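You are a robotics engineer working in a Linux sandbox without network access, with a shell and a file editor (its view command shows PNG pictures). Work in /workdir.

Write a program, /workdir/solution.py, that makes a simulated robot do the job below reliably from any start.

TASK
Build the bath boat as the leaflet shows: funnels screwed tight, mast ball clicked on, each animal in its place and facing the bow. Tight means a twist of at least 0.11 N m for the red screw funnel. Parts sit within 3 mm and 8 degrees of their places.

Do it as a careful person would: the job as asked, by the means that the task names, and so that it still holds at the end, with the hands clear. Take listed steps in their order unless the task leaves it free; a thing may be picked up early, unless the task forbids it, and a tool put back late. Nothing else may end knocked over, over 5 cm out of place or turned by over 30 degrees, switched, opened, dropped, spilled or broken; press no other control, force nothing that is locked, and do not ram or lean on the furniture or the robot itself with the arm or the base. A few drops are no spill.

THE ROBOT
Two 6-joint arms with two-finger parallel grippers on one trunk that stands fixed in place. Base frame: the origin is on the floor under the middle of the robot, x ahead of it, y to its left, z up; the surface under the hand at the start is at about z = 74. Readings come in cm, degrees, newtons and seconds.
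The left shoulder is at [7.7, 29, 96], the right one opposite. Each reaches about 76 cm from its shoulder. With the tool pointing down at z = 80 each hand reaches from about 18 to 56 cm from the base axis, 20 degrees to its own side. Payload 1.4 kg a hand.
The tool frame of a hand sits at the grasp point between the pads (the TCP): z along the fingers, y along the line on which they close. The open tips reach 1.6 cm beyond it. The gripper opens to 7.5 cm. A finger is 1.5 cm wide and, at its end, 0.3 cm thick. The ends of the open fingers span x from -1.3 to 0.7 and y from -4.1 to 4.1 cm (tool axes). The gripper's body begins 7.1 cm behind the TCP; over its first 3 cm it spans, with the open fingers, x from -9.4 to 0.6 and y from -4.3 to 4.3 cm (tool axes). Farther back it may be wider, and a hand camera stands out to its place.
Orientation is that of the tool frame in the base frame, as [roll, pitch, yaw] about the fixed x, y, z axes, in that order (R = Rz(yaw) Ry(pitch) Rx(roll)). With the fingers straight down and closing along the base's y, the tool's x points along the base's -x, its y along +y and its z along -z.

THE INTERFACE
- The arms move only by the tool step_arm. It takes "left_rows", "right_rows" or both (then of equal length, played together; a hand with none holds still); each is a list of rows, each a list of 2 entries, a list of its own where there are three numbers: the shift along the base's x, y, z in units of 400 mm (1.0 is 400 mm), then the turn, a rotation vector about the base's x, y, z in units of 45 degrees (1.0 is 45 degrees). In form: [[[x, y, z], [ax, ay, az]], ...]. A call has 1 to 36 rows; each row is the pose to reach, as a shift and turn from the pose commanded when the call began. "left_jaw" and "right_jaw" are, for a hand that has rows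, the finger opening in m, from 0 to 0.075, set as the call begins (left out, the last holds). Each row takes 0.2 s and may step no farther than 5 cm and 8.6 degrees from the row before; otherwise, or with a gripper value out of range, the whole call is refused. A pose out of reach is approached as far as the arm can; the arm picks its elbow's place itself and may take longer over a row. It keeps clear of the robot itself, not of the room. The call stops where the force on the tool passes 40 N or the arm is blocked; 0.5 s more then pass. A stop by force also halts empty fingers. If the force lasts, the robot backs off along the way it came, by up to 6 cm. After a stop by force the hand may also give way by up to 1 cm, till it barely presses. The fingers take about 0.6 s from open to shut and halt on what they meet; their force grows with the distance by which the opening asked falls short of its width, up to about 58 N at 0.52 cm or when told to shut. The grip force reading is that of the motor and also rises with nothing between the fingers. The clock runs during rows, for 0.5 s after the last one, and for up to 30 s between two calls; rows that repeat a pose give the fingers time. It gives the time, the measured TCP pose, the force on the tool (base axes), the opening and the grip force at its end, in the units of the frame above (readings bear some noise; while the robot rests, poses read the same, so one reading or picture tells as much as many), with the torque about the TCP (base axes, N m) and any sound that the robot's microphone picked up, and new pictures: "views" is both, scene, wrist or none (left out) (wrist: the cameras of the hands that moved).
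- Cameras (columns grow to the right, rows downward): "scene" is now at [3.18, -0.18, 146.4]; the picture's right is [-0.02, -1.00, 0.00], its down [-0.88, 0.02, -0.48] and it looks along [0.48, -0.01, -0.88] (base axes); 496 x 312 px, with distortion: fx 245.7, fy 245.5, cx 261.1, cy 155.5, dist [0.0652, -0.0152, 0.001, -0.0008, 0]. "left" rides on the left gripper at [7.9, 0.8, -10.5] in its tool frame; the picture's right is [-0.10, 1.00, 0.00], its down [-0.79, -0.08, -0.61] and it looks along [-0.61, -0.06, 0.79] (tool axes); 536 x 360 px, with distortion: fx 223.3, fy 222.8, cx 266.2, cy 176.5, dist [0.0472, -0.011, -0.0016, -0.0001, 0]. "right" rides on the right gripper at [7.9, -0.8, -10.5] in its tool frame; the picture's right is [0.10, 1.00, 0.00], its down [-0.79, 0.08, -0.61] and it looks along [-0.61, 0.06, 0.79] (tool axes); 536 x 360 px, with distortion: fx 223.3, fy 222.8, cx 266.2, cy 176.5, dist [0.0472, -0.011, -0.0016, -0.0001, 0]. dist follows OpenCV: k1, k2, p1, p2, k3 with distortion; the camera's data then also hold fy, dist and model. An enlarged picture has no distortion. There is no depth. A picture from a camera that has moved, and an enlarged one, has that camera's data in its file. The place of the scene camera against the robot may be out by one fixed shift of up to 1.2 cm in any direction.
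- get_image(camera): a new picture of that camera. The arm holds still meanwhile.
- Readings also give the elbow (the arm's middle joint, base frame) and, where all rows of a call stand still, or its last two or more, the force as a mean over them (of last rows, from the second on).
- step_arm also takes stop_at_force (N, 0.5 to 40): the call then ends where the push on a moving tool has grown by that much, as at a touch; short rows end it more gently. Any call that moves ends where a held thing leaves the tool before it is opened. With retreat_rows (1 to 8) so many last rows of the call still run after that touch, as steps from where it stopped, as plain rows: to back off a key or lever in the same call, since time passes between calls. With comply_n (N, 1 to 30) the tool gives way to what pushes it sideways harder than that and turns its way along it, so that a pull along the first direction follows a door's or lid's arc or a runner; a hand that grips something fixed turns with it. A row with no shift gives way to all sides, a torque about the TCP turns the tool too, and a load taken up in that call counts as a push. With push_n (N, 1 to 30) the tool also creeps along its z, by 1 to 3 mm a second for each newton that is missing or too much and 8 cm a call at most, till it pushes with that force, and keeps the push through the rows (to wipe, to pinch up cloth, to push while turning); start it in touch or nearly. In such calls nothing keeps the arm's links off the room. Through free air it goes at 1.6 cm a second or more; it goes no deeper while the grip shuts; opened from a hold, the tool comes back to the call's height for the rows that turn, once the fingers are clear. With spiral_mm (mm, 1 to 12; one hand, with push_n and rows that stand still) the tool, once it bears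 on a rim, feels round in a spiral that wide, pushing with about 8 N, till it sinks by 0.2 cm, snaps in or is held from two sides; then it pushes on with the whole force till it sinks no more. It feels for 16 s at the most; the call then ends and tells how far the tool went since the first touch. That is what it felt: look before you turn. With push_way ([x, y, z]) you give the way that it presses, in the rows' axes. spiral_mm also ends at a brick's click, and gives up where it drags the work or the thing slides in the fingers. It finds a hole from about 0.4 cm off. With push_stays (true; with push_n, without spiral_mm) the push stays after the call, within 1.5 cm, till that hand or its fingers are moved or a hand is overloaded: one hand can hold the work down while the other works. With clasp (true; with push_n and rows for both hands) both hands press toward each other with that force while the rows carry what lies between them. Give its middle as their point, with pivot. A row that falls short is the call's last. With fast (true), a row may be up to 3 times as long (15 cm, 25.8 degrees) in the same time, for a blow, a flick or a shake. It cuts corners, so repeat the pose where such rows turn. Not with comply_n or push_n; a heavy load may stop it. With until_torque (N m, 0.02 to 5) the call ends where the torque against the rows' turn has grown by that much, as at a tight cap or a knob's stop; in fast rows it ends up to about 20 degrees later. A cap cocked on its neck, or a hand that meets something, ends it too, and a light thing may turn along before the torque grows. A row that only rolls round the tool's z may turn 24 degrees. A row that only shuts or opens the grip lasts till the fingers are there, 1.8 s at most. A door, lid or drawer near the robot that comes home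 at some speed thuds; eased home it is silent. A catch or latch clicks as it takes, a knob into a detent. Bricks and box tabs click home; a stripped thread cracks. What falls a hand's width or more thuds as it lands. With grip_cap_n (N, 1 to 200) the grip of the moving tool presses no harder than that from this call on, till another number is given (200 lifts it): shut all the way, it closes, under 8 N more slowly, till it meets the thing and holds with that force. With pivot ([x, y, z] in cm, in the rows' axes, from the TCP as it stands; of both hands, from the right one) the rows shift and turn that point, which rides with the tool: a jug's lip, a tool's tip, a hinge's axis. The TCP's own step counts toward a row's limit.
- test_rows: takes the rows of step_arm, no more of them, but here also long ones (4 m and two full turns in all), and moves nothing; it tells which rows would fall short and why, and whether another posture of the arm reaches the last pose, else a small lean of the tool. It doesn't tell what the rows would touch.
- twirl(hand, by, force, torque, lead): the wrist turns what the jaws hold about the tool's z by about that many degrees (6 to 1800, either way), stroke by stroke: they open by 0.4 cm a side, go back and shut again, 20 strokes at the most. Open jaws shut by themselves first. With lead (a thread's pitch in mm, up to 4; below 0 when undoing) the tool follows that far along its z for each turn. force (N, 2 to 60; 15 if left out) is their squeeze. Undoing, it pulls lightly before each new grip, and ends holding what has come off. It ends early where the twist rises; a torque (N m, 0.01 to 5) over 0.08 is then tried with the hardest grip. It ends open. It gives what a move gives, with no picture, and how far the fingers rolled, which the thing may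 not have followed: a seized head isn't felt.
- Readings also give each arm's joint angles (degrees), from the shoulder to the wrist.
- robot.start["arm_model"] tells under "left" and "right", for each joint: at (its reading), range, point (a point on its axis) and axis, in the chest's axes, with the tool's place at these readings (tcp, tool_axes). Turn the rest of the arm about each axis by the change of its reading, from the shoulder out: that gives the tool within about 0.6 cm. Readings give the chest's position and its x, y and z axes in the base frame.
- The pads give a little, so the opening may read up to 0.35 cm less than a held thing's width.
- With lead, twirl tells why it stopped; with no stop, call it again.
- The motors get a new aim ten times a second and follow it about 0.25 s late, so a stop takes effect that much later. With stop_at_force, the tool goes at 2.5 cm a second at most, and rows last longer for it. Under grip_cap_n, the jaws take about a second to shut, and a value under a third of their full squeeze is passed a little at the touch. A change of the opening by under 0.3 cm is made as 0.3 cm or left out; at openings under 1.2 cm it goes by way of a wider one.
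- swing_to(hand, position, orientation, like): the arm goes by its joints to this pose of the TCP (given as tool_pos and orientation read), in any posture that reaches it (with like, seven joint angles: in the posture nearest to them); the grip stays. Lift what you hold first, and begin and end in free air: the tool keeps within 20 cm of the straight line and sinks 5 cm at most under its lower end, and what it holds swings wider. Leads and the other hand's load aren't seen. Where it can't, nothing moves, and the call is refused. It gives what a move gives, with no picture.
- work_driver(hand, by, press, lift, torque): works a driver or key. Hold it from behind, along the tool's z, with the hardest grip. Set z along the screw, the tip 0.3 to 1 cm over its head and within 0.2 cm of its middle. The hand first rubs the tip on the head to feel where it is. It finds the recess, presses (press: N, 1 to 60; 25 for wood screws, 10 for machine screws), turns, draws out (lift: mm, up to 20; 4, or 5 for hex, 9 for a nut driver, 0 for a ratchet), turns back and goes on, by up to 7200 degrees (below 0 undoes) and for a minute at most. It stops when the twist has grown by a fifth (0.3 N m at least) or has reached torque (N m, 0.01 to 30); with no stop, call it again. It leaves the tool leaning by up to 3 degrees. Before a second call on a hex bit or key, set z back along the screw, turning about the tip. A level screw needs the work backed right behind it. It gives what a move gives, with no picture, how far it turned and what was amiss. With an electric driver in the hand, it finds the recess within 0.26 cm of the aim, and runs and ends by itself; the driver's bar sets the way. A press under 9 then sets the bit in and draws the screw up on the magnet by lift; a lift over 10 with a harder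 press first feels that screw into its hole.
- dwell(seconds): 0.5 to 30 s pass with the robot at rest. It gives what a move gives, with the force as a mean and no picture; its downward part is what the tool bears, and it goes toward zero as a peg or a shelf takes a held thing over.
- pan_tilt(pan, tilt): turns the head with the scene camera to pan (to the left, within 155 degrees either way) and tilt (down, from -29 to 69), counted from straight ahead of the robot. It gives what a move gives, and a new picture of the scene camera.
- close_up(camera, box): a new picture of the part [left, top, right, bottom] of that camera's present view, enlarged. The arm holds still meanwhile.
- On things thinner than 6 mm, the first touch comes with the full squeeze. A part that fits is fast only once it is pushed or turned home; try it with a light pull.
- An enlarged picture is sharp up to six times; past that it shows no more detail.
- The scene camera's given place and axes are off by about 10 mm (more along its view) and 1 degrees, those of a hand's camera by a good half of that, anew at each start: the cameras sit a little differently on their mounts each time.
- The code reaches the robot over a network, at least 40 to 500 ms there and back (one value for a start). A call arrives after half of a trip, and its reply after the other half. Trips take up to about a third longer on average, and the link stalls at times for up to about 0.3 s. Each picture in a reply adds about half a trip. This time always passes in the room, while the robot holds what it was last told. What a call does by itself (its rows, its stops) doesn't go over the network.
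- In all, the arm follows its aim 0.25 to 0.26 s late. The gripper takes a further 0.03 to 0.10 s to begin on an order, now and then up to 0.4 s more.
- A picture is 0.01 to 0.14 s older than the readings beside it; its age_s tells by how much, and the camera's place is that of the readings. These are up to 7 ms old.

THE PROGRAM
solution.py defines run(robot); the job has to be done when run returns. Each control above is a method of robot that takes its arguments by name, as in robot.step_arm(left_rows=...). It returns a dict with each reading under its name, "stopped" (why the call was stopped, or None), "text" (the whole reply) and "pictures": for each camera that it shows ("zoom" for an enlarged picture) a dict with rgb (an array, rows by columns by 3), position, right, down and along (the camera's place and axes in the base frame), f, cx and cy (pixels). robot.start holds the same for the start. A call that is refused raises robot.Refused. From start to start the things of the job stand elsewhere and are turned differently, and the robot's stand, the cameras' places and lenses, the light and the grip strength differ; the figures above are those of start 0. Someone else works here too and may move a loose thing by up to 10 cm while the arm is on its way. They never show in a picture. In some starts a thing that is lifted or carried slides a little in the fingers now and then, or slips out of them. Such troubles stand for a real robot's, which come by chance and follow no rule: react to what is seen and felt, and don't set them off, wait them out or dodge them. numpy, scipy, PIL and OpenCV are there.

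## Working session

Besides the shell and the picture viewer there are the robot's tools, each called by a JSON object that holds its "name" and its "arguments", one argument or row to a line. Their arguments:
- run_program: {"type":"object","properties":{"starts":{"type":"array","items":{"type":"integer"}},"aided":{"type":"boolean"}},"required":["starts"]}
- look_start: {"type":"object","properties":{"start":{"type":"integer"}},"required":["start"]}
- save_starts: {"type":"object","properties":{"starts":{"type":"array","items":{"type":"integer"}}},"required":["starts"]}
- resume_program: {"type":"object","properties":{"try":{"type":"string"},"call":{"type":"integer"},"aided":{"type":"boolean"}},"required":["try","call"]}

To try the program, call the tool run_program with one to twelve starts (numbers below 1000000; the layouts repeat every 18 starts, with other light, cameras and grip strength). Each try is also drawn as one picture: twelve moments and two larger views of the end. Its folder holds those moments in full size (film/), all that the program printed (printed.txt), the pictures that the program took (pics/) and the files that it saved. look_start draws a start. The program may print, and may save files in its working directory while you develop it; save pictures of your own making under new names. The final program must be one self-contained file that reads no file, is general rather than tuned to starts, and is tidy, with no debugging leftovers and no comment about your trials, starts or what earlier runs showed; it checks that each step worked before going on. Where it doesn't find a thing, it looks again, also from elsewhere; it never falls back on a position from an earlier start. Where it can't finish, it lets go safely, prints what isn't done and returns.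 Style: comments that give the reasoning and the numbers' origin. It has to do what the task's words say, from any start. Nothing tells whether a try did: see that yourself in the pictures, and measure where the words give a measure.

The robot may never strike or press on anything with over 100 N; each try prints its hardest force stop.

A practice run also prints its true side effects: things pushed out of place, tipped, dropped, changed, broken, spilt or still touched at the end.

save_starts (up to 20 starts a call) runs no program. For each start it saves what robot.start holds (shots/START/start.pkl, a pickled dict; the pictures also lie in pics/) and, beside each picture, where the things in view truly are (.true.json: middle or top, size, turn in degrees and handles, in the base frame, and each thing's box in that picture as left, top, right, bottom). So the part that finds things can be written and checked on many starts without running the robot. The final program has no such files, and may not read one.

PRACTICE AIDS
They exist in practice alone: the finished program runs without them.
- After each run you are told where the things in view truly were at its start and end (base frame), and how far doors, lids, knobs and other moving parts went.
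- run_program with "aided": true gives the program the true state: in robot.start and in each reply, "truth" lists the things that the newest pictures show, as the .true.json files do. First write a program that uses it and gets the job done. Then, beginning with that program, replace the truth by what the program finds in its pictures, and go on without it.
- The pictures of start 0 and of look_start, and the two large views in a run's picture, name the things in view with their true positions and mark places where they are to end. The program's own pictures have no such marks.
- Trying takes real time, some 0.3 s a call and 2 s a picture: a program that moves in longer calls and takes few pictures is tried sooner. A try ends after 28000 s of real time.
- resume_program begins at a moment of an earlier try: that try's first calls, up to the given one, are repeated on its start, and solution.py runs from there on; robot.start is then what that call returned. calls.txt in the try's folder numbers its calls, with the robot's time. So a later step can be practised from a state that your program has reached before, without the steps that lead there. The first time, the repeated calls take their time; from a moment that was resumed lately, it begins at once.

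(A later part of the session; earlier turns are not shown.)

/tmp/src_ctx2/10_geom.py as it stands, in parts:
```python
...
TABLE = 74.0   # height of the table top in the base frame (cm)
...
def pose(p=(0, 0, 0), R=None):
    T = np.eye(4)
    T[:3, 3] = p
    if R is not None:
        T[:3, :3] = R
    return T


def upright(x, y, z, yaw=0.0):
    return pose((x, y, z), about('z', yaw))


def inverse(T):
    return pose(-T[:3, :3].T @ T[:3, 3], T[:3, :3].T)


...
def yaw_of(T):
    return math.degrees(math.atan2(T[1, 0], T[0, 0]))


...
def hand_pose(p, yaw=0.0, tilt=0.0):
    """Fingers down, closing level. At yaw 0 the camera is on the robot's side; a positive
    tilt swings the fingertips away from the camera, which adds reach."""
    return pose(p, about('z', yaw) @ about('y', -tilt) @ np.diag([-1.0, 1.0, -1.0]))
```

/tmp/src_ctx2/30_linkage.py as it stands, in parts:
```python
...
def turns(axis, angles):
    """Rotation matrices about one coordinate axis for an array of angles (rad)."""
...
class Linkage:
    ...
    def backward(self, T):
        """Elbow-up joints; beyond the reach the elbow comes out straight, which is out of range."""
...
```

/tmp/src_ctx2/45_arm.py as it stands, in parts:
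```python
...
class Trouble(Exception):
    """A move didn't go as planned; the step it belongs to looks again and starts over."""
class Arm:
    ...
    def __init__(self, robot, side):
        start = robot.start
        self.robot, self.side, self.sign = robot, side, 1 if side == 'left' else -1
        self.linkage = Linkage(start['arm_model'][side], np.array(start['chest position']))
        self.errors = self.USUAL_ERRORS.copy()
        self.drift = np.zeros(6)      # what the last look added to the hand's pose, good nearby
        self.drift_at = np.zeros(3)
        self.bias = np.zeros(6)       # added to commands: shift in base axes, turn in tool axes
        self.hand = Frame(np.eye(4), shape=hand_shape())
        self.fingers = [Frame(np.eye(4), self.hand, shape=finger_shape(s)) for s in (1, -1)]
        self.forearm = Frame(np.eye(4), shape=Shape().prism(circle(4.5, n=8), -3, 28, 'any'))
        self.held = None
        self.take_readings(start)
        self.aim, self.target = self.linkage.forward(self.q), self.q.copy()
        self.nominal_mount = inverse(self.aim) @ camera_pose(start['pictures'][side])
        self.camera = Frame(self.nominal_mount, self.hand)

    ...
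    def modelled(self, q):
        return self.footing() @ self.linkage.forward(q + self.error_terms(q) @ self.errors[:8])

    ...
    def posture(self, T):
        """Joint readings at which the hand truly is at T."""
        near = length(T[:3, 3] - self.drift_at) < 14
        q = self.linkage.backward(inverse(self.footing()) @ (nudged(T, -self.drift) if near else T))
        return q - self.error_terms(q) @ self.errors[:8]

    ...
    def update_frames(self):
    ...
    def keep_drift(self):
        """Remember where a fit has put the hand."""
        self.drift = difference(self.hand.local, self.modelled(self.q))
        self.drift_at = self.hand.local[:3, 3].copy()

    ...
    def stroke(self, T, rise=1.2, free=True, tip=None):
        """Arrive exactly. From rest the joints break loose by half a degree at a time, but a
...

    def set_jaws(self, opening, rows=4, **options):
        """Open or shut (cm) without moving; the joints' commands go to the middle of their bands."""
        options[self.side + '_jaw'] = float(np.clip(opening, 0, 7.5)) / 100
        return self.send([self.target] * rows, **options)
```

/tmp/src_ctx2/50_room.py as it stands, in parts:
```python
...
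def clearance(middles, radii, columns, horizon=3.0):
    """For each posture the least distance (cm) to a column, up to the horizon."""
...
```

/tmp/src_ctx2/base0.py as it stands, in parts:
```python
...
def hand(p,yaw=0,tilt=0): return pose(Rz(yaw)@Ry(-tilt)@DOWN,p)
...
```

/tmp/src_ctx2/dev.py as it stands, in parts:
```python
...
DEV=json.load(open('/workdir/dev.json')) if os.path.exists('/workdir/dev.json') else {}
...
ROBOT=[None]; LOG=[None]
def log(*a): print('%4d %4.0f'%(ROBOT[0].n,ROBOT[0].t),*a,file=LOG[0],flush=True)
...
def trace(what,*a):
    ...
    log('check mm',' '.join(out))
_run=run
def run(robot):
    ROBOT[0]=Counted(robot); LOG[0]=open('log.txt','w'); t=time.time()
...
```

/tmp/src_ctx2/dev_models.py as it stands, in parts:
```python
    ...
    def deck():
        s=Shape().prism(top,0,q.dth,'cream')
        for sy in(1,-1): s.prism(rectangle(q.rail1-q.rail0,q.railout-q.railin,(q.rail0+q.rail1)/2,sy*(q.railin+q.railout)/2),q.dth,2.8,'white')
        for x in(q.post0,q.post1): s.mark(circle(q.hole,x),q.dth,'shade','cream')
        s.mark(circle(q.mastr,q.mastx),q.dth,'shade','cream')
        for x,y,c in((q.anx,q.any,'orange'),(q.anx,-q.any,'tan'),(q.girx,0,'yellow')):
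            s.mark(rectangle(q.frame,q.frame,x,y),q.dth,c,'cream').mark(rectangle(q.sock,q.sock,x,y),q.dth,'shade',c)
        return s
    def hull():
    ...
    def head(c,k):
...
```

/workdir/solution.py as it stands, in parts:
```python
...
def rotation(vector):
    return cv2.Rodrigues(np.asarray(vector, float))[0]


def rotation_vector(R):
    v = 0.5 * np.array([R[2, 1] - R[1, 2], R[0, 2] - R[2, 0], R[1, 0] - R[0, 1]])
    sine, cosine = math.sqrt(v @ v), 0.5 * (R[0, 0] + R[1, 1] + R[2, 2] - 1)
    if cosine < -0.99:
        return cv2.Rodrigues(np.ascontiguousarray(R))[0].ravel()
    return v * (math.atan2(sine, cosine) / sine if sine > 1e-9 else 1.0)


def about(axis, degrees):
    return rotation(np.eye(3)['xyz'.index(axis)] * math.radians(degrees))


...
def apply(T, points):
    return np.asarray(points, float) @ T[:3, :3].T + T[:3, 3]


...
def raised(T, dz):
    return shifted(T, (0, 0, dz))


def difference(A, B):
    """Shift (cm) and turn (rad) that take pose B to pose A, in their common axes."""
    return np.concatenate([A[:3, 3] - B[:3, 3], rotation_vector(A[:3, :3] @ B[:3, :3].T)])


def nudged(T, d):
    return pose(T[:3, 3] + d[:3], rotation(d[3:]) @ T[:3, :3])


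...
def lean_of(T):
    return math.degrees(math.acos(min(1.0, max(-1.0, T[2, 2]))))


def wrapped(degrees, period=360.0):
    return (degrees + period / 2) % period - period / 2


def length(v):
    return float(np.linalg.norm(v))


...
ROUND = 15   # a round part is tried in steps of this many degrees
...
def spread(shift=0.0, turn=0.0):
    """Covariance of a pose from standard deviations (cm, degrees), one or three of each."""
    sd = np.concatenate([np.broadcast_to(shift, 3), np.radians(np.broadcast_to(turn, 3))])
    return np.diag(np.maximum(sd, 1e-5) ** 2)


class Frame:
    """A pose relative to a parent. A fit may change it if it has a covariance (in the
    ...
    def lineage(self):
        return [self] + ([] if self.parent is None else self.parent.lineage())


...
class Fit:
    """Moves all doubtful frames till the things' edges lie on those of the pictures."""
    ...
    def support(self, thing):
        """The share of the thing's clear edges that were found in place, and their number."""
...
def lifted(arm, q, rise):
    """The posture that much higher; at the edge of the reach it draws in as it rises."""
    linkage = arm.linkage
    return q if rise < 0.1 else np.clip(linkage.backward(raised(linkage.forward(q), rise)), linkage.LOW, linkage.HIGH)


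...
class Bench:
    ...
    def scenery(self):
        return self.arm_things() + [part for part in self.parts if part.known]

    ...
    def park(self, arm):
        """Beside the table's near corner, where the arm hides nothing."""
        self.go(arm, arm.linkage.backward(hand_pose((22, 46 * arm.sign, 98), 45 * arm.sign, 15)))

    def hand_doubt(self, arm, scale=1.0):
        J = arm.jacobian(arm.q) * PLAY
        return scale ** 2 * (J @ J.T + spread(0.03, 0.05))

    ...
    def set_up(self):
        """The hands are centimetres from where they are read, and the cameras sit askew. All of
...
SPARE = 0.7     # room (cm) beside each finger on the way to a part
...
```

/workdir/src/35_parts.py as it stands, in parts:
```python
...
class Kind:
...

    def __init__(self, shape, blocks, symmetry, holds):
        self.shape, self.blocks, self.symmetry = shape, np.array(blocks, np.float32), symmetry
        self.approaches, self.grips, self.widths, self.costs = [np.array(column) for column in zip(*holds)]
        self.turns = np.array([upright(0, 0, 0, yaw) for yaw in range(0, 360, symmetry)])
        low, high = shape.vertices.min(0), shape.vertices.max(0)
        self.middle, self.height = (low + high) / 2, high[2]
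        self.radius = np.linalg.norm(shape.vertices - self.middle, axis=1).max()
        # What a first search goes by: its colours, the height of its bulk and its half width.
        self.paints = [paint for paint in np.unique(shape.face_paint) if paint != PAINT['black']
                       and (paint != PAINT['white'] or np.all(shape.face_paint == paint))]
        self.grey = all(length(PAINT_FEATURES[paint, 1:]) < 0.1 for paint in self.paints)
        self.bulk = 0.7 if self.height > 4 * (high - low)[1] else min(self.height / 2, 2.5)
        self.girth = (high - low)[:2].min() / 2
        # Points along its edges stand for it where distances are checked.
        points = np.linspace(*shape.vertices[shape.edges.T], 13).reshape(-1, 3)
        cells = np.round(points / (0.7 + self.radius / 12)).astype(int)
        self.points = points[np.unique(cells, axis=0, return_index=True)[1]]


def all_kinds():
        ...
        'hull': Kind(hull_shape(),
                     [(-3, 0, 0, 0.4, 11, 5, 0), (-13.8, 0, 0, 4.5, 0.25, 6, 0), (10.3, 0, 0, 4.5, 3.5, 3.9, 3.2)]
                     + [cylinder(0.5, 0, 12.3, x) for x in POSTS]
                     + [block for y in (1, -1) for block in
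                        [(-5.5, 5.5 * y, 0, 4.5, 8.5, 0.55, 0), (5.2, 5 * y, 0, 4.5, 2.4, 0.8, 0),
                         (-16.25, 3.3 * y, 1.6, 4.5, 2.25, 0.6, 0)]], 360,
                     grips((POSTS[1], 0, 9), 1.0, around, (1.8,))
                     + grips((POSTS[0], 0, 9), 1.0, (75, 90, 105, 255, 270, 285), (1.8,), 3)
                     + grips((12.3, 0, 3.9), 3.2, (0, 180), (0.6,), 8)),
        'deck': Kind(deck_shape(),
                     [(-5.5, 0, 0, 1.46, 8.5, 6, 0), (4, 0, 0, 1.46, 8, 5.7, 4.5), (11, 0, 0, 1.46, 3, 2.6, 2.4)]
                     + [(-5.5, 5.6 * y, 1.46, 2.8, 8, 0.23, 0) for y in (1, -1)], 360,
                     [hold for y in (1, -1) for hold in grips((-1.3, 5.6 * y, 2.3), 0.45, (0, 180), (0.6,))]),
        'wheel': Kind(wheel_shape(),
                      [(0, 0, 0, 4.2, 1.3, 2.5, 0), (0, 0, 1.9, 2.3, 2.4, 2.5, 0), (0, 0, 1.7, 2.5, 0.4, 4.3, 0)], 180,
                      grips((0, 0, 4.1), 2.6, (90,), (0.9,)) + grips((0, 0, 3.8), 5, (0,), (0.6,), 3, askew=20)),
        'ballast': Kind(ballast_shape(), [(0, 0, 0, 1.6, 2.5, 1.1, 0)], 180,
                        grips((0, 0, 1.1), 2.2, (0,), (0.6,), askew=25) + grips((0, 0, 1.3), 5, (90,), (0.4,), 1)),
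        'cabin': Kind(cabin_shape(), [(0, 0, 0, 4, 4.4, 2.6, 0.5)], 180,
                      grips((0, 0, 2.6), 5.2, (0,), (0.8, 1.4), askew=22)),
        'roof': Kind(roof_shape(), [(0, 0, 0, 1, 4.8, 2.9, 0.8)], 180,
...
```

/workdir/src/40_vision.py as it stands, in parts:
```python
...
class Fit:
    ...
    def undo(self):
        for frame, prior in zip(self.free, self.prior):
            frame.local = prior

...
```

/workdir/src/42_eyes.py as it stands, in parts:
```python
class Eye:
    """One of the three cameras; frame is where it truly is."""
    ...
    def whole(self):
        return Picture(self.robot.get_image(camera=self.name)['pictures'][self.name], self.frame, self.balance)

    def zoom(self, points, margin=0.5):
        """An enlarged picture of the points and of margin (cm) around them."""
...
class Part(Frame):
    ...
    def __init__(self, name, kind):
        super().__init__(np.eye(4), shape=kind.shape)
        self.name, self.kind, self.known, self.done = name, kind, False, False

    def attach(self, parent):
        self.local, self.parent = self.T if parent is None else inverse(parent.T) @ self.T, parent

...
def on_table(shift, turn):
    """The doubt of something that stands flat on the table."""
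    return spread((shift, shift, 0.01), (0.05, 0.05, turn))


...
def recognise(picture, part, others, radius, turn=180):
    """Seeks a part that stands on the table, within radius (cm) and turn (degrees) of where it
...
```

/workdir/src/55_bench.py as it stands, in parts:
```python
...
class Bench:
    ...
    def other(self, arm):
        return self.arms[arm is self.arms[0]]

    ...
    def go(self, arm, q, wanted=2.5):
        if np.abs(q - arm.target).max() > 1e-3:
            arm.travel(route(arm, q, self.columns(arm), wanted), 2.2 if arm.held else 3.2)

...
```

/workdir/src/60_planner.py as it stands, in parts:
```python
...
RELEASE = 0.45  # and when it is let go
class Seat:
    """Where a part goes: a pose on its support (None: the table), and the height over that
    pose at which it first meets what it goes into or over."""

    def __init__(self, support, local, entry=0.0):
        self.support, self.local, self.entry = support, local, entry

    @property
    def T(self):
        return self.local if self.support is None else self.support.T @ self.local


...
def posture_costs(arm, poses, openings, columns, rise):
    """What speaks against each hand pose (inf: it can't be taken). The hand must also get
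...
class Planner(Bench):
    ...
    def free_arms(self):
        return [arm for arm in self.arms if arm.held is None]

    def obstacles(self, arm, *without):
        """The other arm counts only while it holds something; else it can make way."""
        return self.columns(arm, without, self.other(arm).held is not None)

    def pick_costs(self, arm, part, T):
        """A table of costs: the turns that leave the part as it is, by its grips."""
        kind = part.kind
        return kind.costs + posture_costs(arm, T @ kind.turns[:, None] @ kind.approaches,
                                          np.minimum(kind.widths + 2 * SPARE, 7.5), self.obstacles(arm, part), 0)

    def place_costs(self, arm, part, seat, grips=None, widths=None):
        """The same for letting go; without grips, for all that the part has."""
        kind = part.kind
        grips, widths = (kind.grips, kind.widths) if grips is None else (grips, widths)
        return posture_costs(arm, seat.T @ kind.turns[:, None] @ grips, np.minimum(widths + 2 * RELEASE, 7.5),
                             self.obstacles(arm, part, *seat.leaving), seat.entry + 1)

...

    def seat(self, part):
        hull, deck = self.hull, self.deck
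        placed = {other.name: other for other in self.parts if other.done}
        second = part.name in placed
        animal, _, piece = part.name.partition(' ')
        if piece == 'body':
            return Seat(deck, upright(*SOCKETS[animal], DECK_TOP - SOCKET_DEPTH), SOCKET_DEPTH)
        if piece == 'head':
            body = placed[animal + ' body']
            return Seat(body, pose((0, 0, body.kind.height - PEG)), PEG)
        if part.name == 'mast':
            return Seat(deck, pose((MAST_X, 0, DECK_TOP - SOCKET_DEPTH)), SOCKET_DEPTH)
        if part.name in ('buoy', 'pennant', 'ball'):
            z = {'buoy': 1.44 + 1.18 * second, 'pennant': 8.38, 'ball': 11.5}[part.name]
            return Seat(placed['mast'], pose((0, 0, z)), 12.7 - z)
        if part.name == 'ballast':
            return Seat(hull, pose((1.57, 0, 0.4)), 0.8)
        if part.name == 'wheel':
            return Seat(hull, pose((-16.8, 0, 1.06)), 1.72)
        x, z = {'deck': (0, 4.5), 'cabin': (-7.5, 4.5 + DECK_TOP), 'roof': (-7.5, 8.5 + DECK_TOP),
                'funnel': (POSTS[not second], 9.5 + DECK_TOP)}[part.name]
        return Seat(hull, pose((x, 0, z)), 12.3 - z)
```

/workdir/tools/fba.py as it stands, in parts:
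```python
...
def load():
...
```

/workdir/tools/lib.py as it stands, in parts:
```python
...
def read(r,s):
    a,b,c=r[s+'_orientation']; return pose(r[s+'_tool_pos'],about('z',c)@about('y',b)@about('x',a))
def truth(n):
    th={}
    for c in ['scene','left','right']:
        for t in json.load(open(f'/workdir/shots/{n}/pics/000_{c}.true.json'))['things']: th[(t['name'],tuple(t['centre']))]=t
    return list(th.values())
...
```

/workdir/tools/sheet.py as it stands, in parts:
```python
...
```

```bash
cd /workdir; python - <<'E'
def sub(f,a,b,n=1):
    s=open(f).read(); assert s.count(a)>=1,(f,a); open(f,'w').write(s.replace(a,b))
f='src/60_planner.py'
s=open(f).read(); a=s.index('    def place_costs'); b=s.index('    def seat(')
s=s[:a]+'''    def place_costs(self, arm, part, seat):
        """The same for letting go; a part that is held has just the one grip."""
        kind = part.kind
        grips, widths = (inverse(part.local)[None], arm.opening + 0.2) if part is arm.held else (kind.grips, kind.widths)
        return posture_costs(arm, seat.T @ kind.turns[:, None] @ grips, np.minimum(widths + 2 * RELEASE, 7.5),
                             self.obstacles(arm, part), seat.entry + 1)

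    def best_grip(self, part, seat, arms):
        """Cost, arm, and the numbers of the turn and of the grip that suit both ends."""
        options = []
        for arm in arms:
            costs = self.pick_costs(arm, part, part.T) + (self.place_costs(arm, part, seat).min(0) if seat else 0)
            options.append((costs.min(), arm, *np.unravel_index(costs.argmin(), costs.shape)))
        return min(options, key=lambda option: option[0])

    def free_places(self, part, xs, ys, yaws, without=()):
        """Poses on the table where the part could stand, and its distances from the others."""
        poses = np.array([upright(x, y, TABLE, yaw) for x in xs for y in ys for yaw in yaws])
        points = part.kind.points[part.kind.points[:, 2] < 6]
        points = (points @ poses[:, :3, :3].transpose(0, 2, 1) + poses[:, None, :3, 3]).astype(np.float32)
        columns = self.columns(self.arms[0], [part, *without], False)
        room = clearance(points, np.zeros(points.shape[1], np.float32), columns, 5)
        overhang = np.maximum(self.front - points[:, :, 0].min(1), 0)
        good = (room > 1) & (overhang <= part.kind.radius / 6)
        return poses[good], room[good]

    def stopover(self, part, seat):
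        """Where to put a part down and take it anew if no one grip suits both ends, and the cost."""
        kind, holder = part.kind, self.holder(part)
        yaws = [0] if kind.symmetry == ROUND else range(0, kind.symmetry, 15)
        poses, room = self.free_places(part, np.arange(self.front, 57, 2.5), np.arange(-42, 43, 3.0), yaws)
        arms = self.free_arms() + ([holder] if holder else [])
        first = {holder: 0} if holder else {arm: self.pick_costs(arm, part, part.T).min(0) for arm in arms}
        last = {arm: self.seat_costs(arm, part, seat) for arm in arms}
        best, tried = (np.inf, None), 0
        for k in np.argsort(np.random.default_rng(0).uniform(0, 2, len(poses)) - room):
            stop = Seat(None, poses[k])
            cost = min((costs + self.place_costs(arm, part, stop)).min() for arm, costs in first.items())
            cost += 0.1 * (5 - room[k]) ** 2
            if cost < best[0]:
                cost += min((costs + self.pick_costs(arm, part, stop.T)).min() for arm, costs in last.items())
                best = min(best, (cost, stop), key=lambda option: option[0])
            tried += 1
            if tried > 60 and best[0] < 4 + tried / 30 or tried > 600:
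                break
        return best

    def building_site(self):
        """Where the deck lay, or close by: broadside on, with the stern to the left, and near
        enough for the hands to come down straight on the mast's top and on the far socket."""
        x, y = self.first_seen[0][:2, 3]
        poses, room = self.free_places(self.hull, x + np.arange(-6, 12), y + np.arange(-12, 13, 1.5),
                                       (-102, -96, -90, -84, -78), [self.deck])
        if not len(poses):
            raise Trouble('there is no room to build the boat')
        costs = (0.3 * np.abs(poses[:, 0, 3] - 34) + 0.12 * np.abs(poses[:, 1, 3] + 3) + 2 * np.abs(poses[:, 0, 0])
                 + 0.35 * np.maximum(3.5 - room, 0) ** 2)
        return Seat(None, poses[costs.argmin()])

'''+s[b:]
open(f,'w').write(s)
# a held part has one grip; all its grips are still needed to plan the next pick
sub(f,'''    def place_costs(self, arm, part, seat):
        """The same for letting go; a part that is held has just the one grip."""
        kind = part.kind
        grips, widths = (inverse(part.local)[None], arm.opening + 0.2) if part is arm.held else (kind.grips, kind.widths)
''','''    def place_costs(self, arm, part, seat, anew=False):
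        """The same for letting go. A part that is held has just the one grip, unless it is taken anew."""
        kind = part.kind
        grips, widths = kind.grips, kind.widths
        if part is arm.held and not anew:
            grips, widths = inverse(part.local)[None], arm.opening + 0.2
''')
sub(f,"self.seat_costs(arm, part, seat) for","self.place_costs(arm, part, seat, anew=True).min(0) for")
sub(f,'''    def obstacles(self, arm, *without):
        """The other arm counts only while it holds something; else it can make way."""
        return self.columns(arm, without, self.other(arm).held is not None)
''','''    def holder(self, part):
        return next((arm for arm in self.arms if arm.held is part), None)

    def obstacles(self, arm, part):
        """The other arm counts only while it holds something else; otherwise it can make way."""
        return self.columns(arm, [part], self.other(arm).held not in (None, part))
''')
sub(f,'''    pose at which it first meets what it goes into or over."""

    def __init__(self, support, local, entry=0.0):
        self.support, self.local, self.entry = support, local, entry
''','''    pose at which it first meets what it goes into or over, with its point (in its own axes) that does."""

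    def __init__(self, support, local, entry=0.0, point=(0, 0, 0)):
        self.support, self.local, self.entry, self.point = support, local, entry, np.array(point, float)
''')
sub(f,"Seat(hull, pose((-16.8, 0, 1.06)), 1.72)","Seat(hull, pose((-16.8, 0, 1.06)), 1.72, (0, 0, 1.72))")
sub(f,"        return Seat(hull, pose((x, 0, z)), 12.3 - z)","        return Seat(hull, pose((x, 0, z)), 12.3 - z, (-7.5 if part is deck else 0, 0, 0))")
E
cat > tools/t15.py <<'E'
from lib import *
import lib
lib.trace=lambda *a:0
class R: pass
ORDER=['wheel','ballast','deck','cabin','roof','funnel','funnel','mast','buoy','buoy','pennant','ball']+[a+' body' for a in('giraffe','fox','lion')]+[a+' head' for a in('giraffe','fox','lion')]
for n in map(int,sys.argv[1:] or range(18)):
    R.start=pickle.load(open(f'shots/{n}/start.pkl','rb')); B=Planner(R); t0=time.time()
    if n==0: print({k:len(v.grips) for k,v in B.kinds.items()})
    for k,T in map(true_pose,truth(n)):
        p=next((p for p in B.parts if p.name==k and not p.known),None)
        if p: p.local=T; p.known=True
    for a in B.arms: a.q=a.target=a.linkage.backward(hand_pose((22,46*a.sign,98),45*a.sign,15)); a.update_frames()
    B.first_seen=[B.deck.T]; B.front=min(p.points()[:,0].min() for p in B.parts if p.known); site=B.building_site(); out=['site %s %.0f'%(site.T[:2,3].round(),yaw_of(site.T))]
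    def tr(p,seat,arms):
        c,arm,*_=B.best_grip(p,seat,arms)
        if c>8:
            c2,stop=B.stopover(p,seat); out.append('%s %.0f stop %.0f'%(p.name,c,c2))
    c,arm,t,k=B.best_grip(B.deck,None,B.arms[1:]); arm.held=B.deck; B.deck.parent=arm.hand; B.deck.local=inverse(B.deck.kind.grips[k]); arm.opening=.4
    B.deck.known=False; tr(B.hull,site,B.arms[:1]); B.hull.local=site.T; B.hull.done=True; B.deck.known=True
    c,stop=B.stopover(B.deck,B.seat(B.deck)); out.append('deck aside %.1f %s %.0f'%(c,stop.T[:2,3].round(),yaw_of(stop.T)) if stop else 'NO DECK PLACE'); arm.held=None; B.deck.parent=None; B.deck.local=stop.T
    for k in ORDER:
        p=next(p for p in B.parts if p.name==k and not p.done); seat=B.seat(p)
        if p.known: tr(p,seat,B.arms)
        p.local=seat.local; p.parent=seat.support; p.known=p.done=True
    print(n,'; '.join(out),'%.0fs'%(time.time()-t0))
E
python tools/t15.py
```

```text
{'hull': 366, 'deck': 48, 'wheel': 52, 'ballast': 44, 'cabin': 50, 'roof': 61, 'funnel': 23, 'mast': 13, 'buoy': 21, 'pennant': 214, 'ball': 22, 'fox body': 183, 'fox head': 550, 'lion body': 183, 'lion head': 924, 'giraffe body': 183, 'giraffe head': 550}
0 site [34. -2.] -90; deck aside 0.7 [56. -6.] 120; fox head inf stop 5 5s
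1 site [34. -7.] -90; deck aside 0.4 [57. -9.] -75; lion head 10 stop 3 4s
2 site [34. -4.] -90; deck aside 1.1 [54. -6.] -90; lion head inf stop 5 4s
3 site [39. -3.] -90; deck aside 0.7 [ 56. -12.] -90; ballast inf stop 4; giraffe head inf stop 4; lion head 10 stop 3 5s
4 site [35. -2.] -90; deck aside 2.2 [ 39. -42.] -90; pennant inf stop 2; fox body inf stop 4; fox head inf stop 4 6s
5 site [35.  2.] -96; deck aside 0.8 [49. -6.] -105; lion head inf stop 6 4s
6 site [35. -4.] -90; deck aside 0.3 [51. -6.] -90; fox body inf stop 7; fox head inf stop 5; lion head 10 stop 3 7s
7 site [34. -2.] -90; deck aside 0.2 [ 40. -42.] 135; pennant inf stop 9; giraffe head inf stop 4 5s
8 site [34. -0.] -90; deck aside 4.8 [ 29. -42.] 90; lion head 10 stop 3 5s
9 site [ 34. -16.] -90; deck aside 0.2 [ 53. -15.] -105; giraffe head inf stop 3; fox head 8 stop 3 5s
10 site [34. -4.] -90; deck aside 0.4 [ 57. -15.] -75 2s
11 site [35. -3.] -90; deck aside 0.5 [ 50. -12.] -105; fox head inf stop 4; lion head inf stop 7 6s
12 site [36. -3.] -90; deck aside 1.2 [52. -6.] -90; giraffe head 9 stop 2; fox head 10 stop 4; lion head 10 stop 3 7s
13 site [34. -3.] -90; deck aside 1.9 [56. -3.] -60; lion head 12 stop 4 5s
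14 site [37.  5.] -90; deck aside 3.3 [55.  0.] -75 2s
15 site [36.  2.] -90; deck aside 0.4 [54. -9.] -90; fox body inf stop 4; lion head inf stop 6 6s
16 site [35. -4.] -90; deck aside 0.7 [55. -3.] 120; lion head inf stop 4 4s
17 site [34. -3.] -90; deck aside 0.2 [ 54. -12.] -105; fox body inf stop 5; fox head inf stop 14 7s
```

```bash
cd /workdir; cat > src/65_watch.py <<'E'
# --------------------------------------------------------------------------
# Measuring while working: the hand, what it holds and the boat against each other
# --------------------------------------------------------------------------

def about_point(doubt, lever):
    """A doubt given about a point, as that of a frame whose origin lies lever from the point."""
    M = np.eye(6)
    M[:3, 3:] = np.cross(np.eye(3), lever).T
    return M @ doubt @ M.T


def grip_doubt(part, shift, turn):
    """Doubt of a held part's pose in the hand's axes: it turns about the pads."""
    return about_point(spread(shift, turn), part.local[:3, 3] - (0, 0, 1))


def levelled(T):
    return upright(T[0, 3], T[1, 3], TABLE, yaw_of(T))


def misfit(part, seat):
    """How far the part is from its seat: the shift of its entering point in the seat's axes,
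    its lean and its turn."""
    T = inverse(seat.T) @ part.T
    turn = 0.0 if part.kind.symmetry == ROUND else wrapped(yaw_of(T), part.kind.symmetry)
    return apply(T, seat.point) - seat.point, lean_of(T), turn


class Watcher(Planner):
    def look(self, arm, points, head=True):
        """The hand's whole picture and its enlargement of the points; the head's as well."""
        return [arm.eye.whole(), arm.eye.zoom(points, 1)] + ([self.head.zoom(points, 4)] if head else [])

    def fit(self, arm, doubts, pictures, things, reaches):
        fit = Fit(doubts, [(pictures, things, self.scenery())], reaches, 160)
        if arm.hand in doubts:
            arm.keep_drift()
        return fit

    def refind(self, arm, part):
        """With the hand over a loose part, see exactly where it stands. Someone may have moved it."""
        others, expected = self.scenery(), part.local
        merit = recognise(arm.eye.zoom(part.points(), 2), part, others, 1.8, 12 if part.kind.radius > 10 else 180)
        trace('refind', part, merit, difference(part.local, expected))
        if merit < 0.55:
            part.known = False
            raise Trouble(f"the {part.name} isn't where it was")

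    def see_load(self, arm, pictures):
        """Follow the held part in the fingers. If it no longer fits, it may have slid."""
        part = arm.held
        doubt = arm.load_doubt + grip_doubt(part, 0.02, 0.4)
        fit = self.fit(arm, {part: doubt}, pictures, [part], (0.3, 0.12, 0.05))
        best = fit.support(part)[0], part.local, doubt
        if best[0] < max(0.6, 0.85 * arm.load_support):
            fit.undo()
            start = part.local
            for slide, swing in ((0, 0), (0.5, 0), (0.2, 14), (0.2, -14)):
                part.local = pose((0, 0, 1 + slide), about('y', swing)) @ pose((0, 0, -1)) @ start
                wide = grip_doubt(part, (0.4, 0.15, 0.4), (4, 12, 8))
                fit = self.fit(arm, {part: wide}, pictures, [part], (0.7, 0.3, 0.12, 0.05))
                trace('slid?', part, fit.support(part)[0], difference(part.local, start))
                if fit.support(part)[0] > best[0] + 0.04:
                    best = fit.support(part)[0], part.local, wide
        arm.load_support, part.local, doubt = best
        trace('load', part, arm.load_support, fit)
        if arm.load_support < 0.4:
            raise Trouble(f"the {part.name} isn't in the fingers")
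        return doubt

    def boat_doubts(self, arm, support):
        """The boat may have been nudged, and each part on it has a little play."""
        doubts = {arm.hand: self.hand_doubt(arm, 2)}
        for part in support.lineage() + [self.deck] * self.deck.done:
            if part is self.hull:
                part.local, doubts[part] = levelled(part.local), on_table(0.4, 2)
            else:
                part.local, doubts[part] = part.home, spread((0.04, 0.04, 0.02), (0.5, 0.5, 1.5))
        return doubts

    def measure(self, arm, seat, resting=False):
        """The held part against its seat. One camera is unsure of distances; where the part
        rests on the rim of its hole, that settles them."""
        part = arm.held
        near = np.linalg.norm(part.kind.points - seat.point, axis=1) < 6
        pictures = self.look(arm, np.vstack([part.points()[near], apply(raised(seat.T, seat.entry), [seat.point])]))
        doubt = self.see_load(arm, pictures[:2])
        doubts = self.boat_doubts(arm, seat.support)
        things = [frame for frame in doubts if frame is not arm.hand]
        self.fit(arm, doubts, pictures, things, (0.8, 0.3))
        doubts = {frame: value / 4 for frame, value in doubts.items()}
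        if resting:
            up = seat.T[:3, 2] @ arm.hand.T[:3, :3]
            h = np.concatenate([up, np.cross(part.local[:3, :3] @ seat.point, up)])
            gain = doubt @ h / (h @ doubt @ h + 0.03 ** 2)
            part.local = nudged(part.local, gain * (seat.entry - misfit(part, seat)[0][2]))
            doubt = doubt - np.outer(gain, h @ doubt)
        fit = self.fit(arm, {part: doubt, **doubts}, pictures, [part] + things, (0.12, 0.05))
        arm.load_doubt = fit.doubt(part)
        trace('measure', part, *misfit(part, seat), ['%.2f' % fit.support(thing)[0] for thing in [part] + things],
              'drift', arm.drift, fit)

    def confirm(self, arm, part, seat):
        """After letting go: is the part where it should be?"""
        pictures = self.look(arm, part.points())
        if seat.support is None:
            part.local = levelled(part.local)
            doubts, things = {arm.hand: self.hand_doubt(arm), part: on_table(0.5, 5)}, [part]
        else:
            doubts = self.boat_doubts(arm, seat.support)
            things = [frame for frame in doubts if frame is not arm.hand]
            self.fit(arm, doubts, pictures, things, (0.8, 0.3))
            doubts[part], things = spread(0.2, 3), things + [part]
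        fit = self.fit(arm, doubts, pictures, things, (0.5, 0.2, 0.08))
        shift, lean, turn = misfit(part, seat)
        trace('confirm', part, shift, lean, turn, fit.support(part)[0], fit)
        if fit.support(part)[0] < 0.45:
            part.known = False
            raise Trouble(f"the {part.name} isn't where it was put")
        if seat.support is not None and (length(shift) > 0.26 or lean > 7 or abs(turn) > 7):
            raise Trouble(f"the {part.name} isn't seated")
E
cat > src/70_handling.py <<'E'
# --------------------------------------------------------------------------
# Picking and placing
# --------------------------------------------------------------------------

class Handler(Watcher):
    def make_way(self, arm):
        if self.other(arm).held is None:
            self.park(self.other(arm))

    def over(self, part, hand):
        """By how much the hand must rise for its fingertips to be level with the part's top."""
        return max(part.points()[:, 2].max() - apply(hand, (0, 0, 1.6))[2], 0) + 0.3

    def pick(self, part, seat, arms):
        """Takes the part with the arm and the grip that suit its seat."""
        kind = part.kind
        for _ in range(4):
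            cost, arm, turn, k = self.best_grip(part, seat, arms)
            if cost == np.inf:
                raise Trouble(f'the {part.name} is out of reach')
            planned = part.T @ kind.turns[turn] @ kind.approaches[k]
            self.make_way(arm)
            self.go(arm, lifted(arm, arm.posture(planned), min(self.over(part, planned), 7) + 2.5))
            arm.set_jaws(kind.widths[k] + 2 * SPARE)
            arm.stroke(arm.modelled(arm.target))
            self.refind(arm, part)
            goal = part.T @ kind.turns[turn] @ kind.approaches[k]
            change = difference(goal, planned)
            if length(change[:3]) < 1.5 and length(change[3:]) < 0.25 and self.pick_costs(arm, part, part.T)[turn, k] < np.inf:
                break
            arms = [arm] if self.best_grip(part, seat, [arm])[0] < cost + 2 else arms
        else:
            raise Trouble(f"the {part.name} doesn't keep still")
        q = arm.posture(goal)
        arm.stroke(arm.modelled(lifted(arm, q, self.over(part, goal) + 0.5)))
        arm.slide(arm.modelled(lifted(arm, q, 0.6)))
        arm.stroke(goal, free=False)
        miss = inverse(goal) @ arm.hand.T
        arm.settle()
        arm.set_jaws(0, 6, grip_cap_n=kind.squeeze)
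        trace('grip', part, arm, cost, 'tilt', 180 - lean_of(goal), 'miss', miss[:3, 3], 'width', kind.widths[k], arm.opening,
              np.degrees(q).round())
        # The pads centre the part between them and square it up; the rest of the miss stays.
        stays = pose(miss[:3, 3] * (1, 0, 1), rotation(rotation_vector(miss[:3, :3]) * (0, 1, 0)))
        part.parent, part.local, arm.held = arm.hand, inverse(kind.grips[k] @ stays), part
        arm.load_doubt, arm.load_support = grip_doubt(part, (0.15, 0.06, 0.15), (1.5, 2, 3)), 0.0
        if arm.opening < 0.6 * kind.widths[k] - 0.4:
            raise Trouble(f'the fingers missed the {part.name}')
        arm.slide(arm.modelled(lifted(arm, arm.target, 3)))
        self.see_load(arm, self.look(arm, part.points(), False))
        return arm

    def let_go(self, arm, seat):
        """Opens just enough, and leaves straight upward."""
        part = arm.held
        arm.settle()
        arm.set_jaws(arm.opening + 0.2 + 2 * RELEASE)
        part.attach(seat.support)
        arm.held = None
        arm.slide(arm.modelled(lifted(arm, arm.target, min(self.over(part, arm.hand.T), 7) + 1.5)))

    def place(self, arm, seat):
        part = arm.held
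        costs = self.place_costs(arm, part, seat).ravel()
        if costs.min() == np.inf:
            raise Trouble(f"the {part.name} can't be put in place as it is held")
        turn = part.kind.turns[costs.argmin()]

        def goal(height, aside=(0, 0), yaw=0):
            return seat.T @ upright(*aside, height, yaw) @ turn @ inverse(part.local)

        self.go(arm, lifted(arm, arm.posture(goal(seat.entry + 1)), 2))
        if seat.support is None:
            arm.stroke(goal(1))
            self.see_load(arm, self.look(arm, part.points(), False))
            arm.stroke(goal(0.7))
            arm.slide(goal(-0.3), 0.3)
        else:
            self.insert(arm, seat, goal)
        self.let_go(arm, seat)
        if seat.support is not None:
            part.home = seat.local @ turn
        self.confirm(arm, part, seat)

    def insert(self, arm, seat, goal):
        part = arm.held

        def height():
            return misfit(part, seat)[0][2]

        def tip():
            return apply(part.T, seat.point)

        for gap in (1.0, 0.7, 0.7, 0.7):
            arm.stroke(goal(seat.entry + gap), tip=tip())
            self.measure(arm, seat)
            shift, lean, turn = misfit(part, seat)
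            if gap < 1 and length(shift[:2]) < 0.15 and lean < 2 and abs(turn) < 2:
                break
        bite = min(0.6, seat.entry)
        for attempt in range(10):
            arm.stroke(goal(seat.entry - bite), free=False, tip=tip())
            trace('try', part, attempt, *misfit(part, seat), 'entry', seat.entry)
            if height() < seat.entry - 0.6 * bite:
                break
            self.measure(arm, seat, resting=True)
        else:
            raise Trouble(f"the {part.name} doesn't find its place")
        arm.slide(goal(-0.4), 0.4)
        trace('down', part, *misfit(part, seat))
E
cat > src/80_job.py <<'E'
ORDER = (['wheel', 'ballast', 'deck', 'cabin', 'roof', 'funnel', 'funnel', 'mast', 'buoy', 'buoy', 'pennant', 'ball']
         + [f'{animal} {piece}' for piece in ('body', 'head') for animal in ('giraffe', 'lion', 'fox')])


class Builder(Handler):
    def move(self, part, seat):
        """From wherever the part stands to the seat, by way of a stopover if no one grip suits both."""
        for _ in range(3):
            arm = self.holder(part)
            if arm is None:
                cost, first = self.best_grip(part, seat, self.free_arms())[0], seat
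                if cost > 8:
                    detour, stop = self.stopover(part, seat)
                    first = stop if detour + 5 < cost else seat
                arm = self.pick(part, first, self.free_arms())
            if self.place_costs(arm, part, seat).min() < 9:
                self.place(arm, seat)
                return
            stop = self.stopover(part, seat)[1]
            trace('stopover', part, stop and stop.T)
            self.place(arm, stop)
        raise Trouble('no')

    def bring_hull(self):
        right = self.pick(self.deck, None, self.arms[1:])
        aside = lifted(right, right.target, 12)
        aside[0] = math.radians(-25)
        self.go(right, aside)
        self.move(self.hull, self.building_site())
        self.hull.done = True
        self.make_way(right)
        self.place(right, self.stopover(self.deck, self.seat(self.deck))[1])

    def install(self, name):
        part = min((part for part in self.parts if part.name == name and not part.done),
                   key=lambda part: part.T[0, 3])
        self.move(part, self.seat(part))
        part.done = True
E
cat > src/x_job.py <<'E'
def run(robot):
    B,step=restore(robot)
    steps=[lambda:B.set_up(),lambda:B.bring_hull()]+[lambda n=n:B.install(n) for n in ORDER]
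    names=['setup','hull']+ORDER
    for k in range(step,DEV.get('until',99)):
        if k>=len(steps): break
        log('=====',k,names[k])
        if names[k] in DEV.get('skip',[]): continue
        steps[k](); checkpoint(B,k+1)
E
python - <<'E'
def sub(f,a,b,n=1):
    s=open(f).read(); assert s.count(a)>=1,(f,a); open(f,'w').write(s.replace(a,b))
sub('src/45_arm.py','''    def set_jaws(''','''    def settle(self):
        """Take the place where the arm stands as its target, so that it no longer presses."""
        self.target = self.q.copy()

    def set_jaws(''')
sub('src/45_arm.py',"        self.held = None\n","        self.held = self.load_doubt = self.load_support = None\n")
sub('src/35_parts.py',"    def __init__(self, shape, blocks, symmetry, holds):\n","    def __init__(self, shape, blocks, symmetry, holds, squeeze=25):\n        self.squeeze = squeeze\n")
sub('src/35_parts.py',"+ grips((12.3, 0, 3.9), 3.2, (0, 180), (0.6,), 8)),","+ grips((12.3, 0, 3.9), 3.2, (0, 180), (0.6,), 8), 200),")
sub('src/35_parts.py',"grips((-1.3, 5.6 * y, 2.3), 0.45, (0, 180), (0.6,))]),","grips((-1.3, 5.6 * y, 2.3), 0.45, (0, 180), (0.6,))], 200),")
sub('src/42_eyes.py',"self.name, self.kind, self.known, self.done = name, kind, False, False","self.name, self.kind, self.known, self.done = name, kind, False, False\n        self.home = None   # its seat on its support")
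sub('src/dev.py',"_run=run\n",'''def checkpoint(B,step):
    fr=lambda f:None if f is None else ('part',B.parts.index(f)) if f in B.parts else ('hand',[a.hand for a in B.arms].index(f))
    st=dict(step=step,n=ROBOT[0].n,start=B.start0,head=B.head_data,headT=B.head.frame.local,
      B={k:v for k,v in B.__dict__.items() if isinstance(v,(np.ndarray,float,int,np.floating)) or k=='first_seen'},
      arms=[{**{k:v for k,v in a.__dict__.items() if isinstance(v,(np.ndarray,float,np.floating,bool))},'camera':a.camera.local,'held':fr(a.held)} for a in B.arms],
      parts=[{**{k:v for k,v in p.__dict__.items() if k not in('kind','shape','parent')},'parent':fr(p.parent)} for p in B.parts])
    pickle.dump(st,open('ck%02d.pkl'%step,'wb')); log('CHECKPOINT',step,'call',ROBOT[0].n)
def restore(robot):
    r=robot.robot
    if r.start['t']<0.5:
        B=Builder(robot); B.start0=dict(r.start); orig=robot.robot.pan_tilt
        class Tap:
            def __getattr__(s,n):
                if n!='pan_tilt': return getattr(r,n)
                def f(**k): x=orig(**k); B.head_data=x['pictures']['scene']; return x
                return f
        robot.robot=Tap(); return B,0
    st=pickle.load(open('/workdir/'+DEV['resume'],'rb')); robot.start=st['start']; robot.n=st['n']; B=Builder(robot); B.start0=st['start']; B.head_data=st['head']
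    fr=lambda f:None if f is None else B.parts[f[1]] if f[0]=='part' else B.arms[f[1]].hand
    B.__dict__.update(st['B']); B.head=Eye(robot,'scene',Frame(st['headT']),st['head'])
    for a,s in zip(B.arms,st['arms']): a.camera.local=s.pop('camera'); a.held=fr(s.pop('held')); a.__dict__.update(s); a.update_frames()
    for p,s in zip(B.parts,st['parts']): p.parent=fr(s.pop('parent')); p.__dict__.update(s)
    return B,st['step']
_run=run
''')
E
echo '{"until":7}' > dev.json; python tools/build.py src/x_job.py src/dev.py; python -c "import ast;ast.parse(open('solution.py').read())"; grep -n "self.command" src/*.py | head
```

```text
src/45_arm.py:113:        self.command = np.array(commands[-1])
src/45_arm.py:119:        self.target, self.command = self.q.copy(), self.q.copy()
```

{"name": "run_program", "arguments": {
  "starts": [2]
}}

```text
start 2: the program ran to its end; ended at 195 s after 134 calls; force stops 0; side effects: boat deck is still touched; picture: runs/013_start2/film.png
truly, at the start (base frame, cm): blue boat hull middle [51.8, -6.9, 80.1], turned -94.0 degrees; steel ballast bar middle [27.6, 24.1, 74.8], turned -97.0 degrees; cream boat deck middle [35.4, -5.9, 75.4], turned -82.0 degrees; white boat cabin middle [33.8, 32.5, 76.0], turned -16.0 degrees; green cabin roof middle [37.1, 21.5, 74.5], turned 35.0 degrees; brown boat mast middle [39.4, -37.2, 80.3], turned -83.0 degrees; striped lifebuoy middle [38.8, -43.4, 74.6], turned 113.0 degrees; striped lifebuoy middle [66.0, -27.5, 74.6], turned -107.0 degrees; yellow pennant middle [37.1, -31.1, 75.5], turned -140.0 degrees; giraffe body middle [45.5, -45.0, 77.4], turned -128.0 degrees; giraffe head middle [48.1, -57.9, 75.8], turned 165.0 degrees; lion body middle [48.4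, -28.3, 76.3], turned 144.0 degrees; lion head middle [68.5, -35.1, 75.8], turned 3.0 degrees; fox body middle [51.2, -34.5, 76.3], turned 91.0 degrees; fox head middle [28.6, -41.1, 75.7], turned 52.0 degrees; red screw funnel middle [45.6, 14.1, 75.8], turned 12.0 degrees
truly, at the end (base frame, cm): blue boat hull middle [34.3, -2.0, 80.1], turned -90.0 degrees; steel ballast bar middle [27.6, 24.1, 74.8], turned -97.0 degrees; red paddle wheel middle [54.2, 29.1, 76.1], turned -40.0 degrees; cream boat deck middle [36.7, -52.0, 89.4], turned -159.0 degrees; white boat cabin middle [33.8, 32.5, 76.0], turned -16.0 degrees; green cabin roof middle [37.1, 21.5, 74.5], turned 35.0 degrees; brown boat mast middle [39.4, -37.2, 80.3], turned -83.0 degrees; striped lifebuoy middle [38.8, -43.4, 74.6], turned 113.0 degrees; striped lifebuoy middle [66.0, -27.5, 74.6], turned -107.0 degrees; yellow pennant middle [37.1, -31.1, 75.5], turned -140.0 degrees; giraffe body middle [45.5, -45.0, 77.4], turned -128.0 degrees; giraffe head middle [48.1, -57.9, 75.8], turned 165.0 degrees; lion body middle [48.4, -28.3, 76.3], turned 144.0 degrees; lion head middle [68.5, -35.1, 75.8], turned 3.0 degrees; fox body middle [51.2, -34.5, 76.3], turned 91.0 degrees; fox head middle [28.6, -41.1, 75.7], turned 52.0 degrees
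eat(self.deck))[1])
    ~~~~~~~~~~^^^^^^^^^^^^^^^^^^^^^^^^^^^^^^^^^^^^^^^^^^^^^^^^^^^^^^^^^^
  File "solution.py", line 1984, in place
    self.go(arm, lifted(arm, arm.posture(goal(seat.entry + 1)), 2))
    ~~~~~~~^^^^^^^^^^^^^^^^^^^^^^^^^^^^^^^^^^^^^^^^^^^^^^^^^^^^^^^^
  File "solution.py", line 1475, in go
    arm.travel(route(arm, q, self.columns(arm), wanted), 2.2 if arm.held else 3.2)
               ~~~~~^^^^^^^^^^^^^^^^^^^^^^^^^^^^^^^^^^^
  File "solution.py", line 1434, in route
    raise Trouble(f'the {arm.side} arm has no clear way')
<run_path>.Trouble: the right arm has no clear way
```

```bash
cd /workdir; grep -v "^ \+File\|^    " runs/013_start2/log.txt | cut -c1-220 | tail -22; ls runs/013_start2/fits
```

```text
  48   33 mount left [-0.7  -0.59  0.58] [-0.3  0.2 -0.2] 0.79
  48   33 mount left [-0.7  -0.59  0.58] [-0.3  0.2 -0.2] 0.79
  77   87 mount right [ 0.32  0.07 -0.49] [ 0.3 -0.1 -0.4] 0.76
  77   87 mount right [ 0.32  0.07 -0.49] [ 0.3 -0.1 -0.4] 0.76
  77   87 mount right [ 0.32  0.07 -0.49] [ 0.3 -0.1 -0.4] 0.76
  98  128 adjust [0.1 0.3 0.3 0.2 0.2 0.4 0.1 0.2 0.3 0.4 0.4 0.3 0.9 0.4] [-0.12  0.03  0.36  0.25 -1.83  1.26  0.06  0.05 -0.46 -0.06  0.    0.06 -0.31] [ 0.66  0.24  0.19  1.76  1.23  1.22  0.04  0.06  0.29  0.13 -0.1
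  98  128 head [ 0.38 -0.61  0.42] [ 0.6  0.2 -0.5] 0.97 0.94
  98  128 check mm hull [-5  3] ballast [-6  2] deck [-5  3] cabin [-6  3] roof [-6  2] mast [-4  3] buoy [-4  2] buoy [-5  3] pennant [-5  3] giraffe body [-4  2] giraffe head [-4  2] lion body [-4  2] lion head [-5  4]
  98  128 CHECKPOINT 1 call 98
  98  128 ===== 1 hull
 103  141 refind deck 0.85 [-0.03  0.04  0.  ] [-0.  -0.  -0.1]
 107  148 grip deck right 0.07 tilt 0.01 miss [ 0.11  0.   -0.04] width 0.45 0.44 [52. 35. 94.] [ 2807.5   -57.3 -2635.6]
 110  150 load deck 0.90
 115  166 refind hull 0.83 [0.06 0.04 0.  ] [0.  0.  0.1]
 119  174 grip hull left 1.02 tilt 30.00 miss [-0.6  -0.16 -0.62] width 1.00 0.92 [-37.  57.  43.] [2807.5    0.  -229.2]
 122  176 load hull 0.81
 126  182 load hull 0.83
 133  190 confirm hull [-0.01  0.01  0.  ] 0.01 -0.20 0.86
 134  195 Traceback (most recent call last):
<run_path>.Trouble: the right arm has no clear way

 134  195 end, real 196 s
0048_mount0.79.jpg
0077_mount0.76.jpg
0098_head.jpg
0110_load.jpg
0122_load.jpg
0126_load.jpg
0133_confirm.jpg
```

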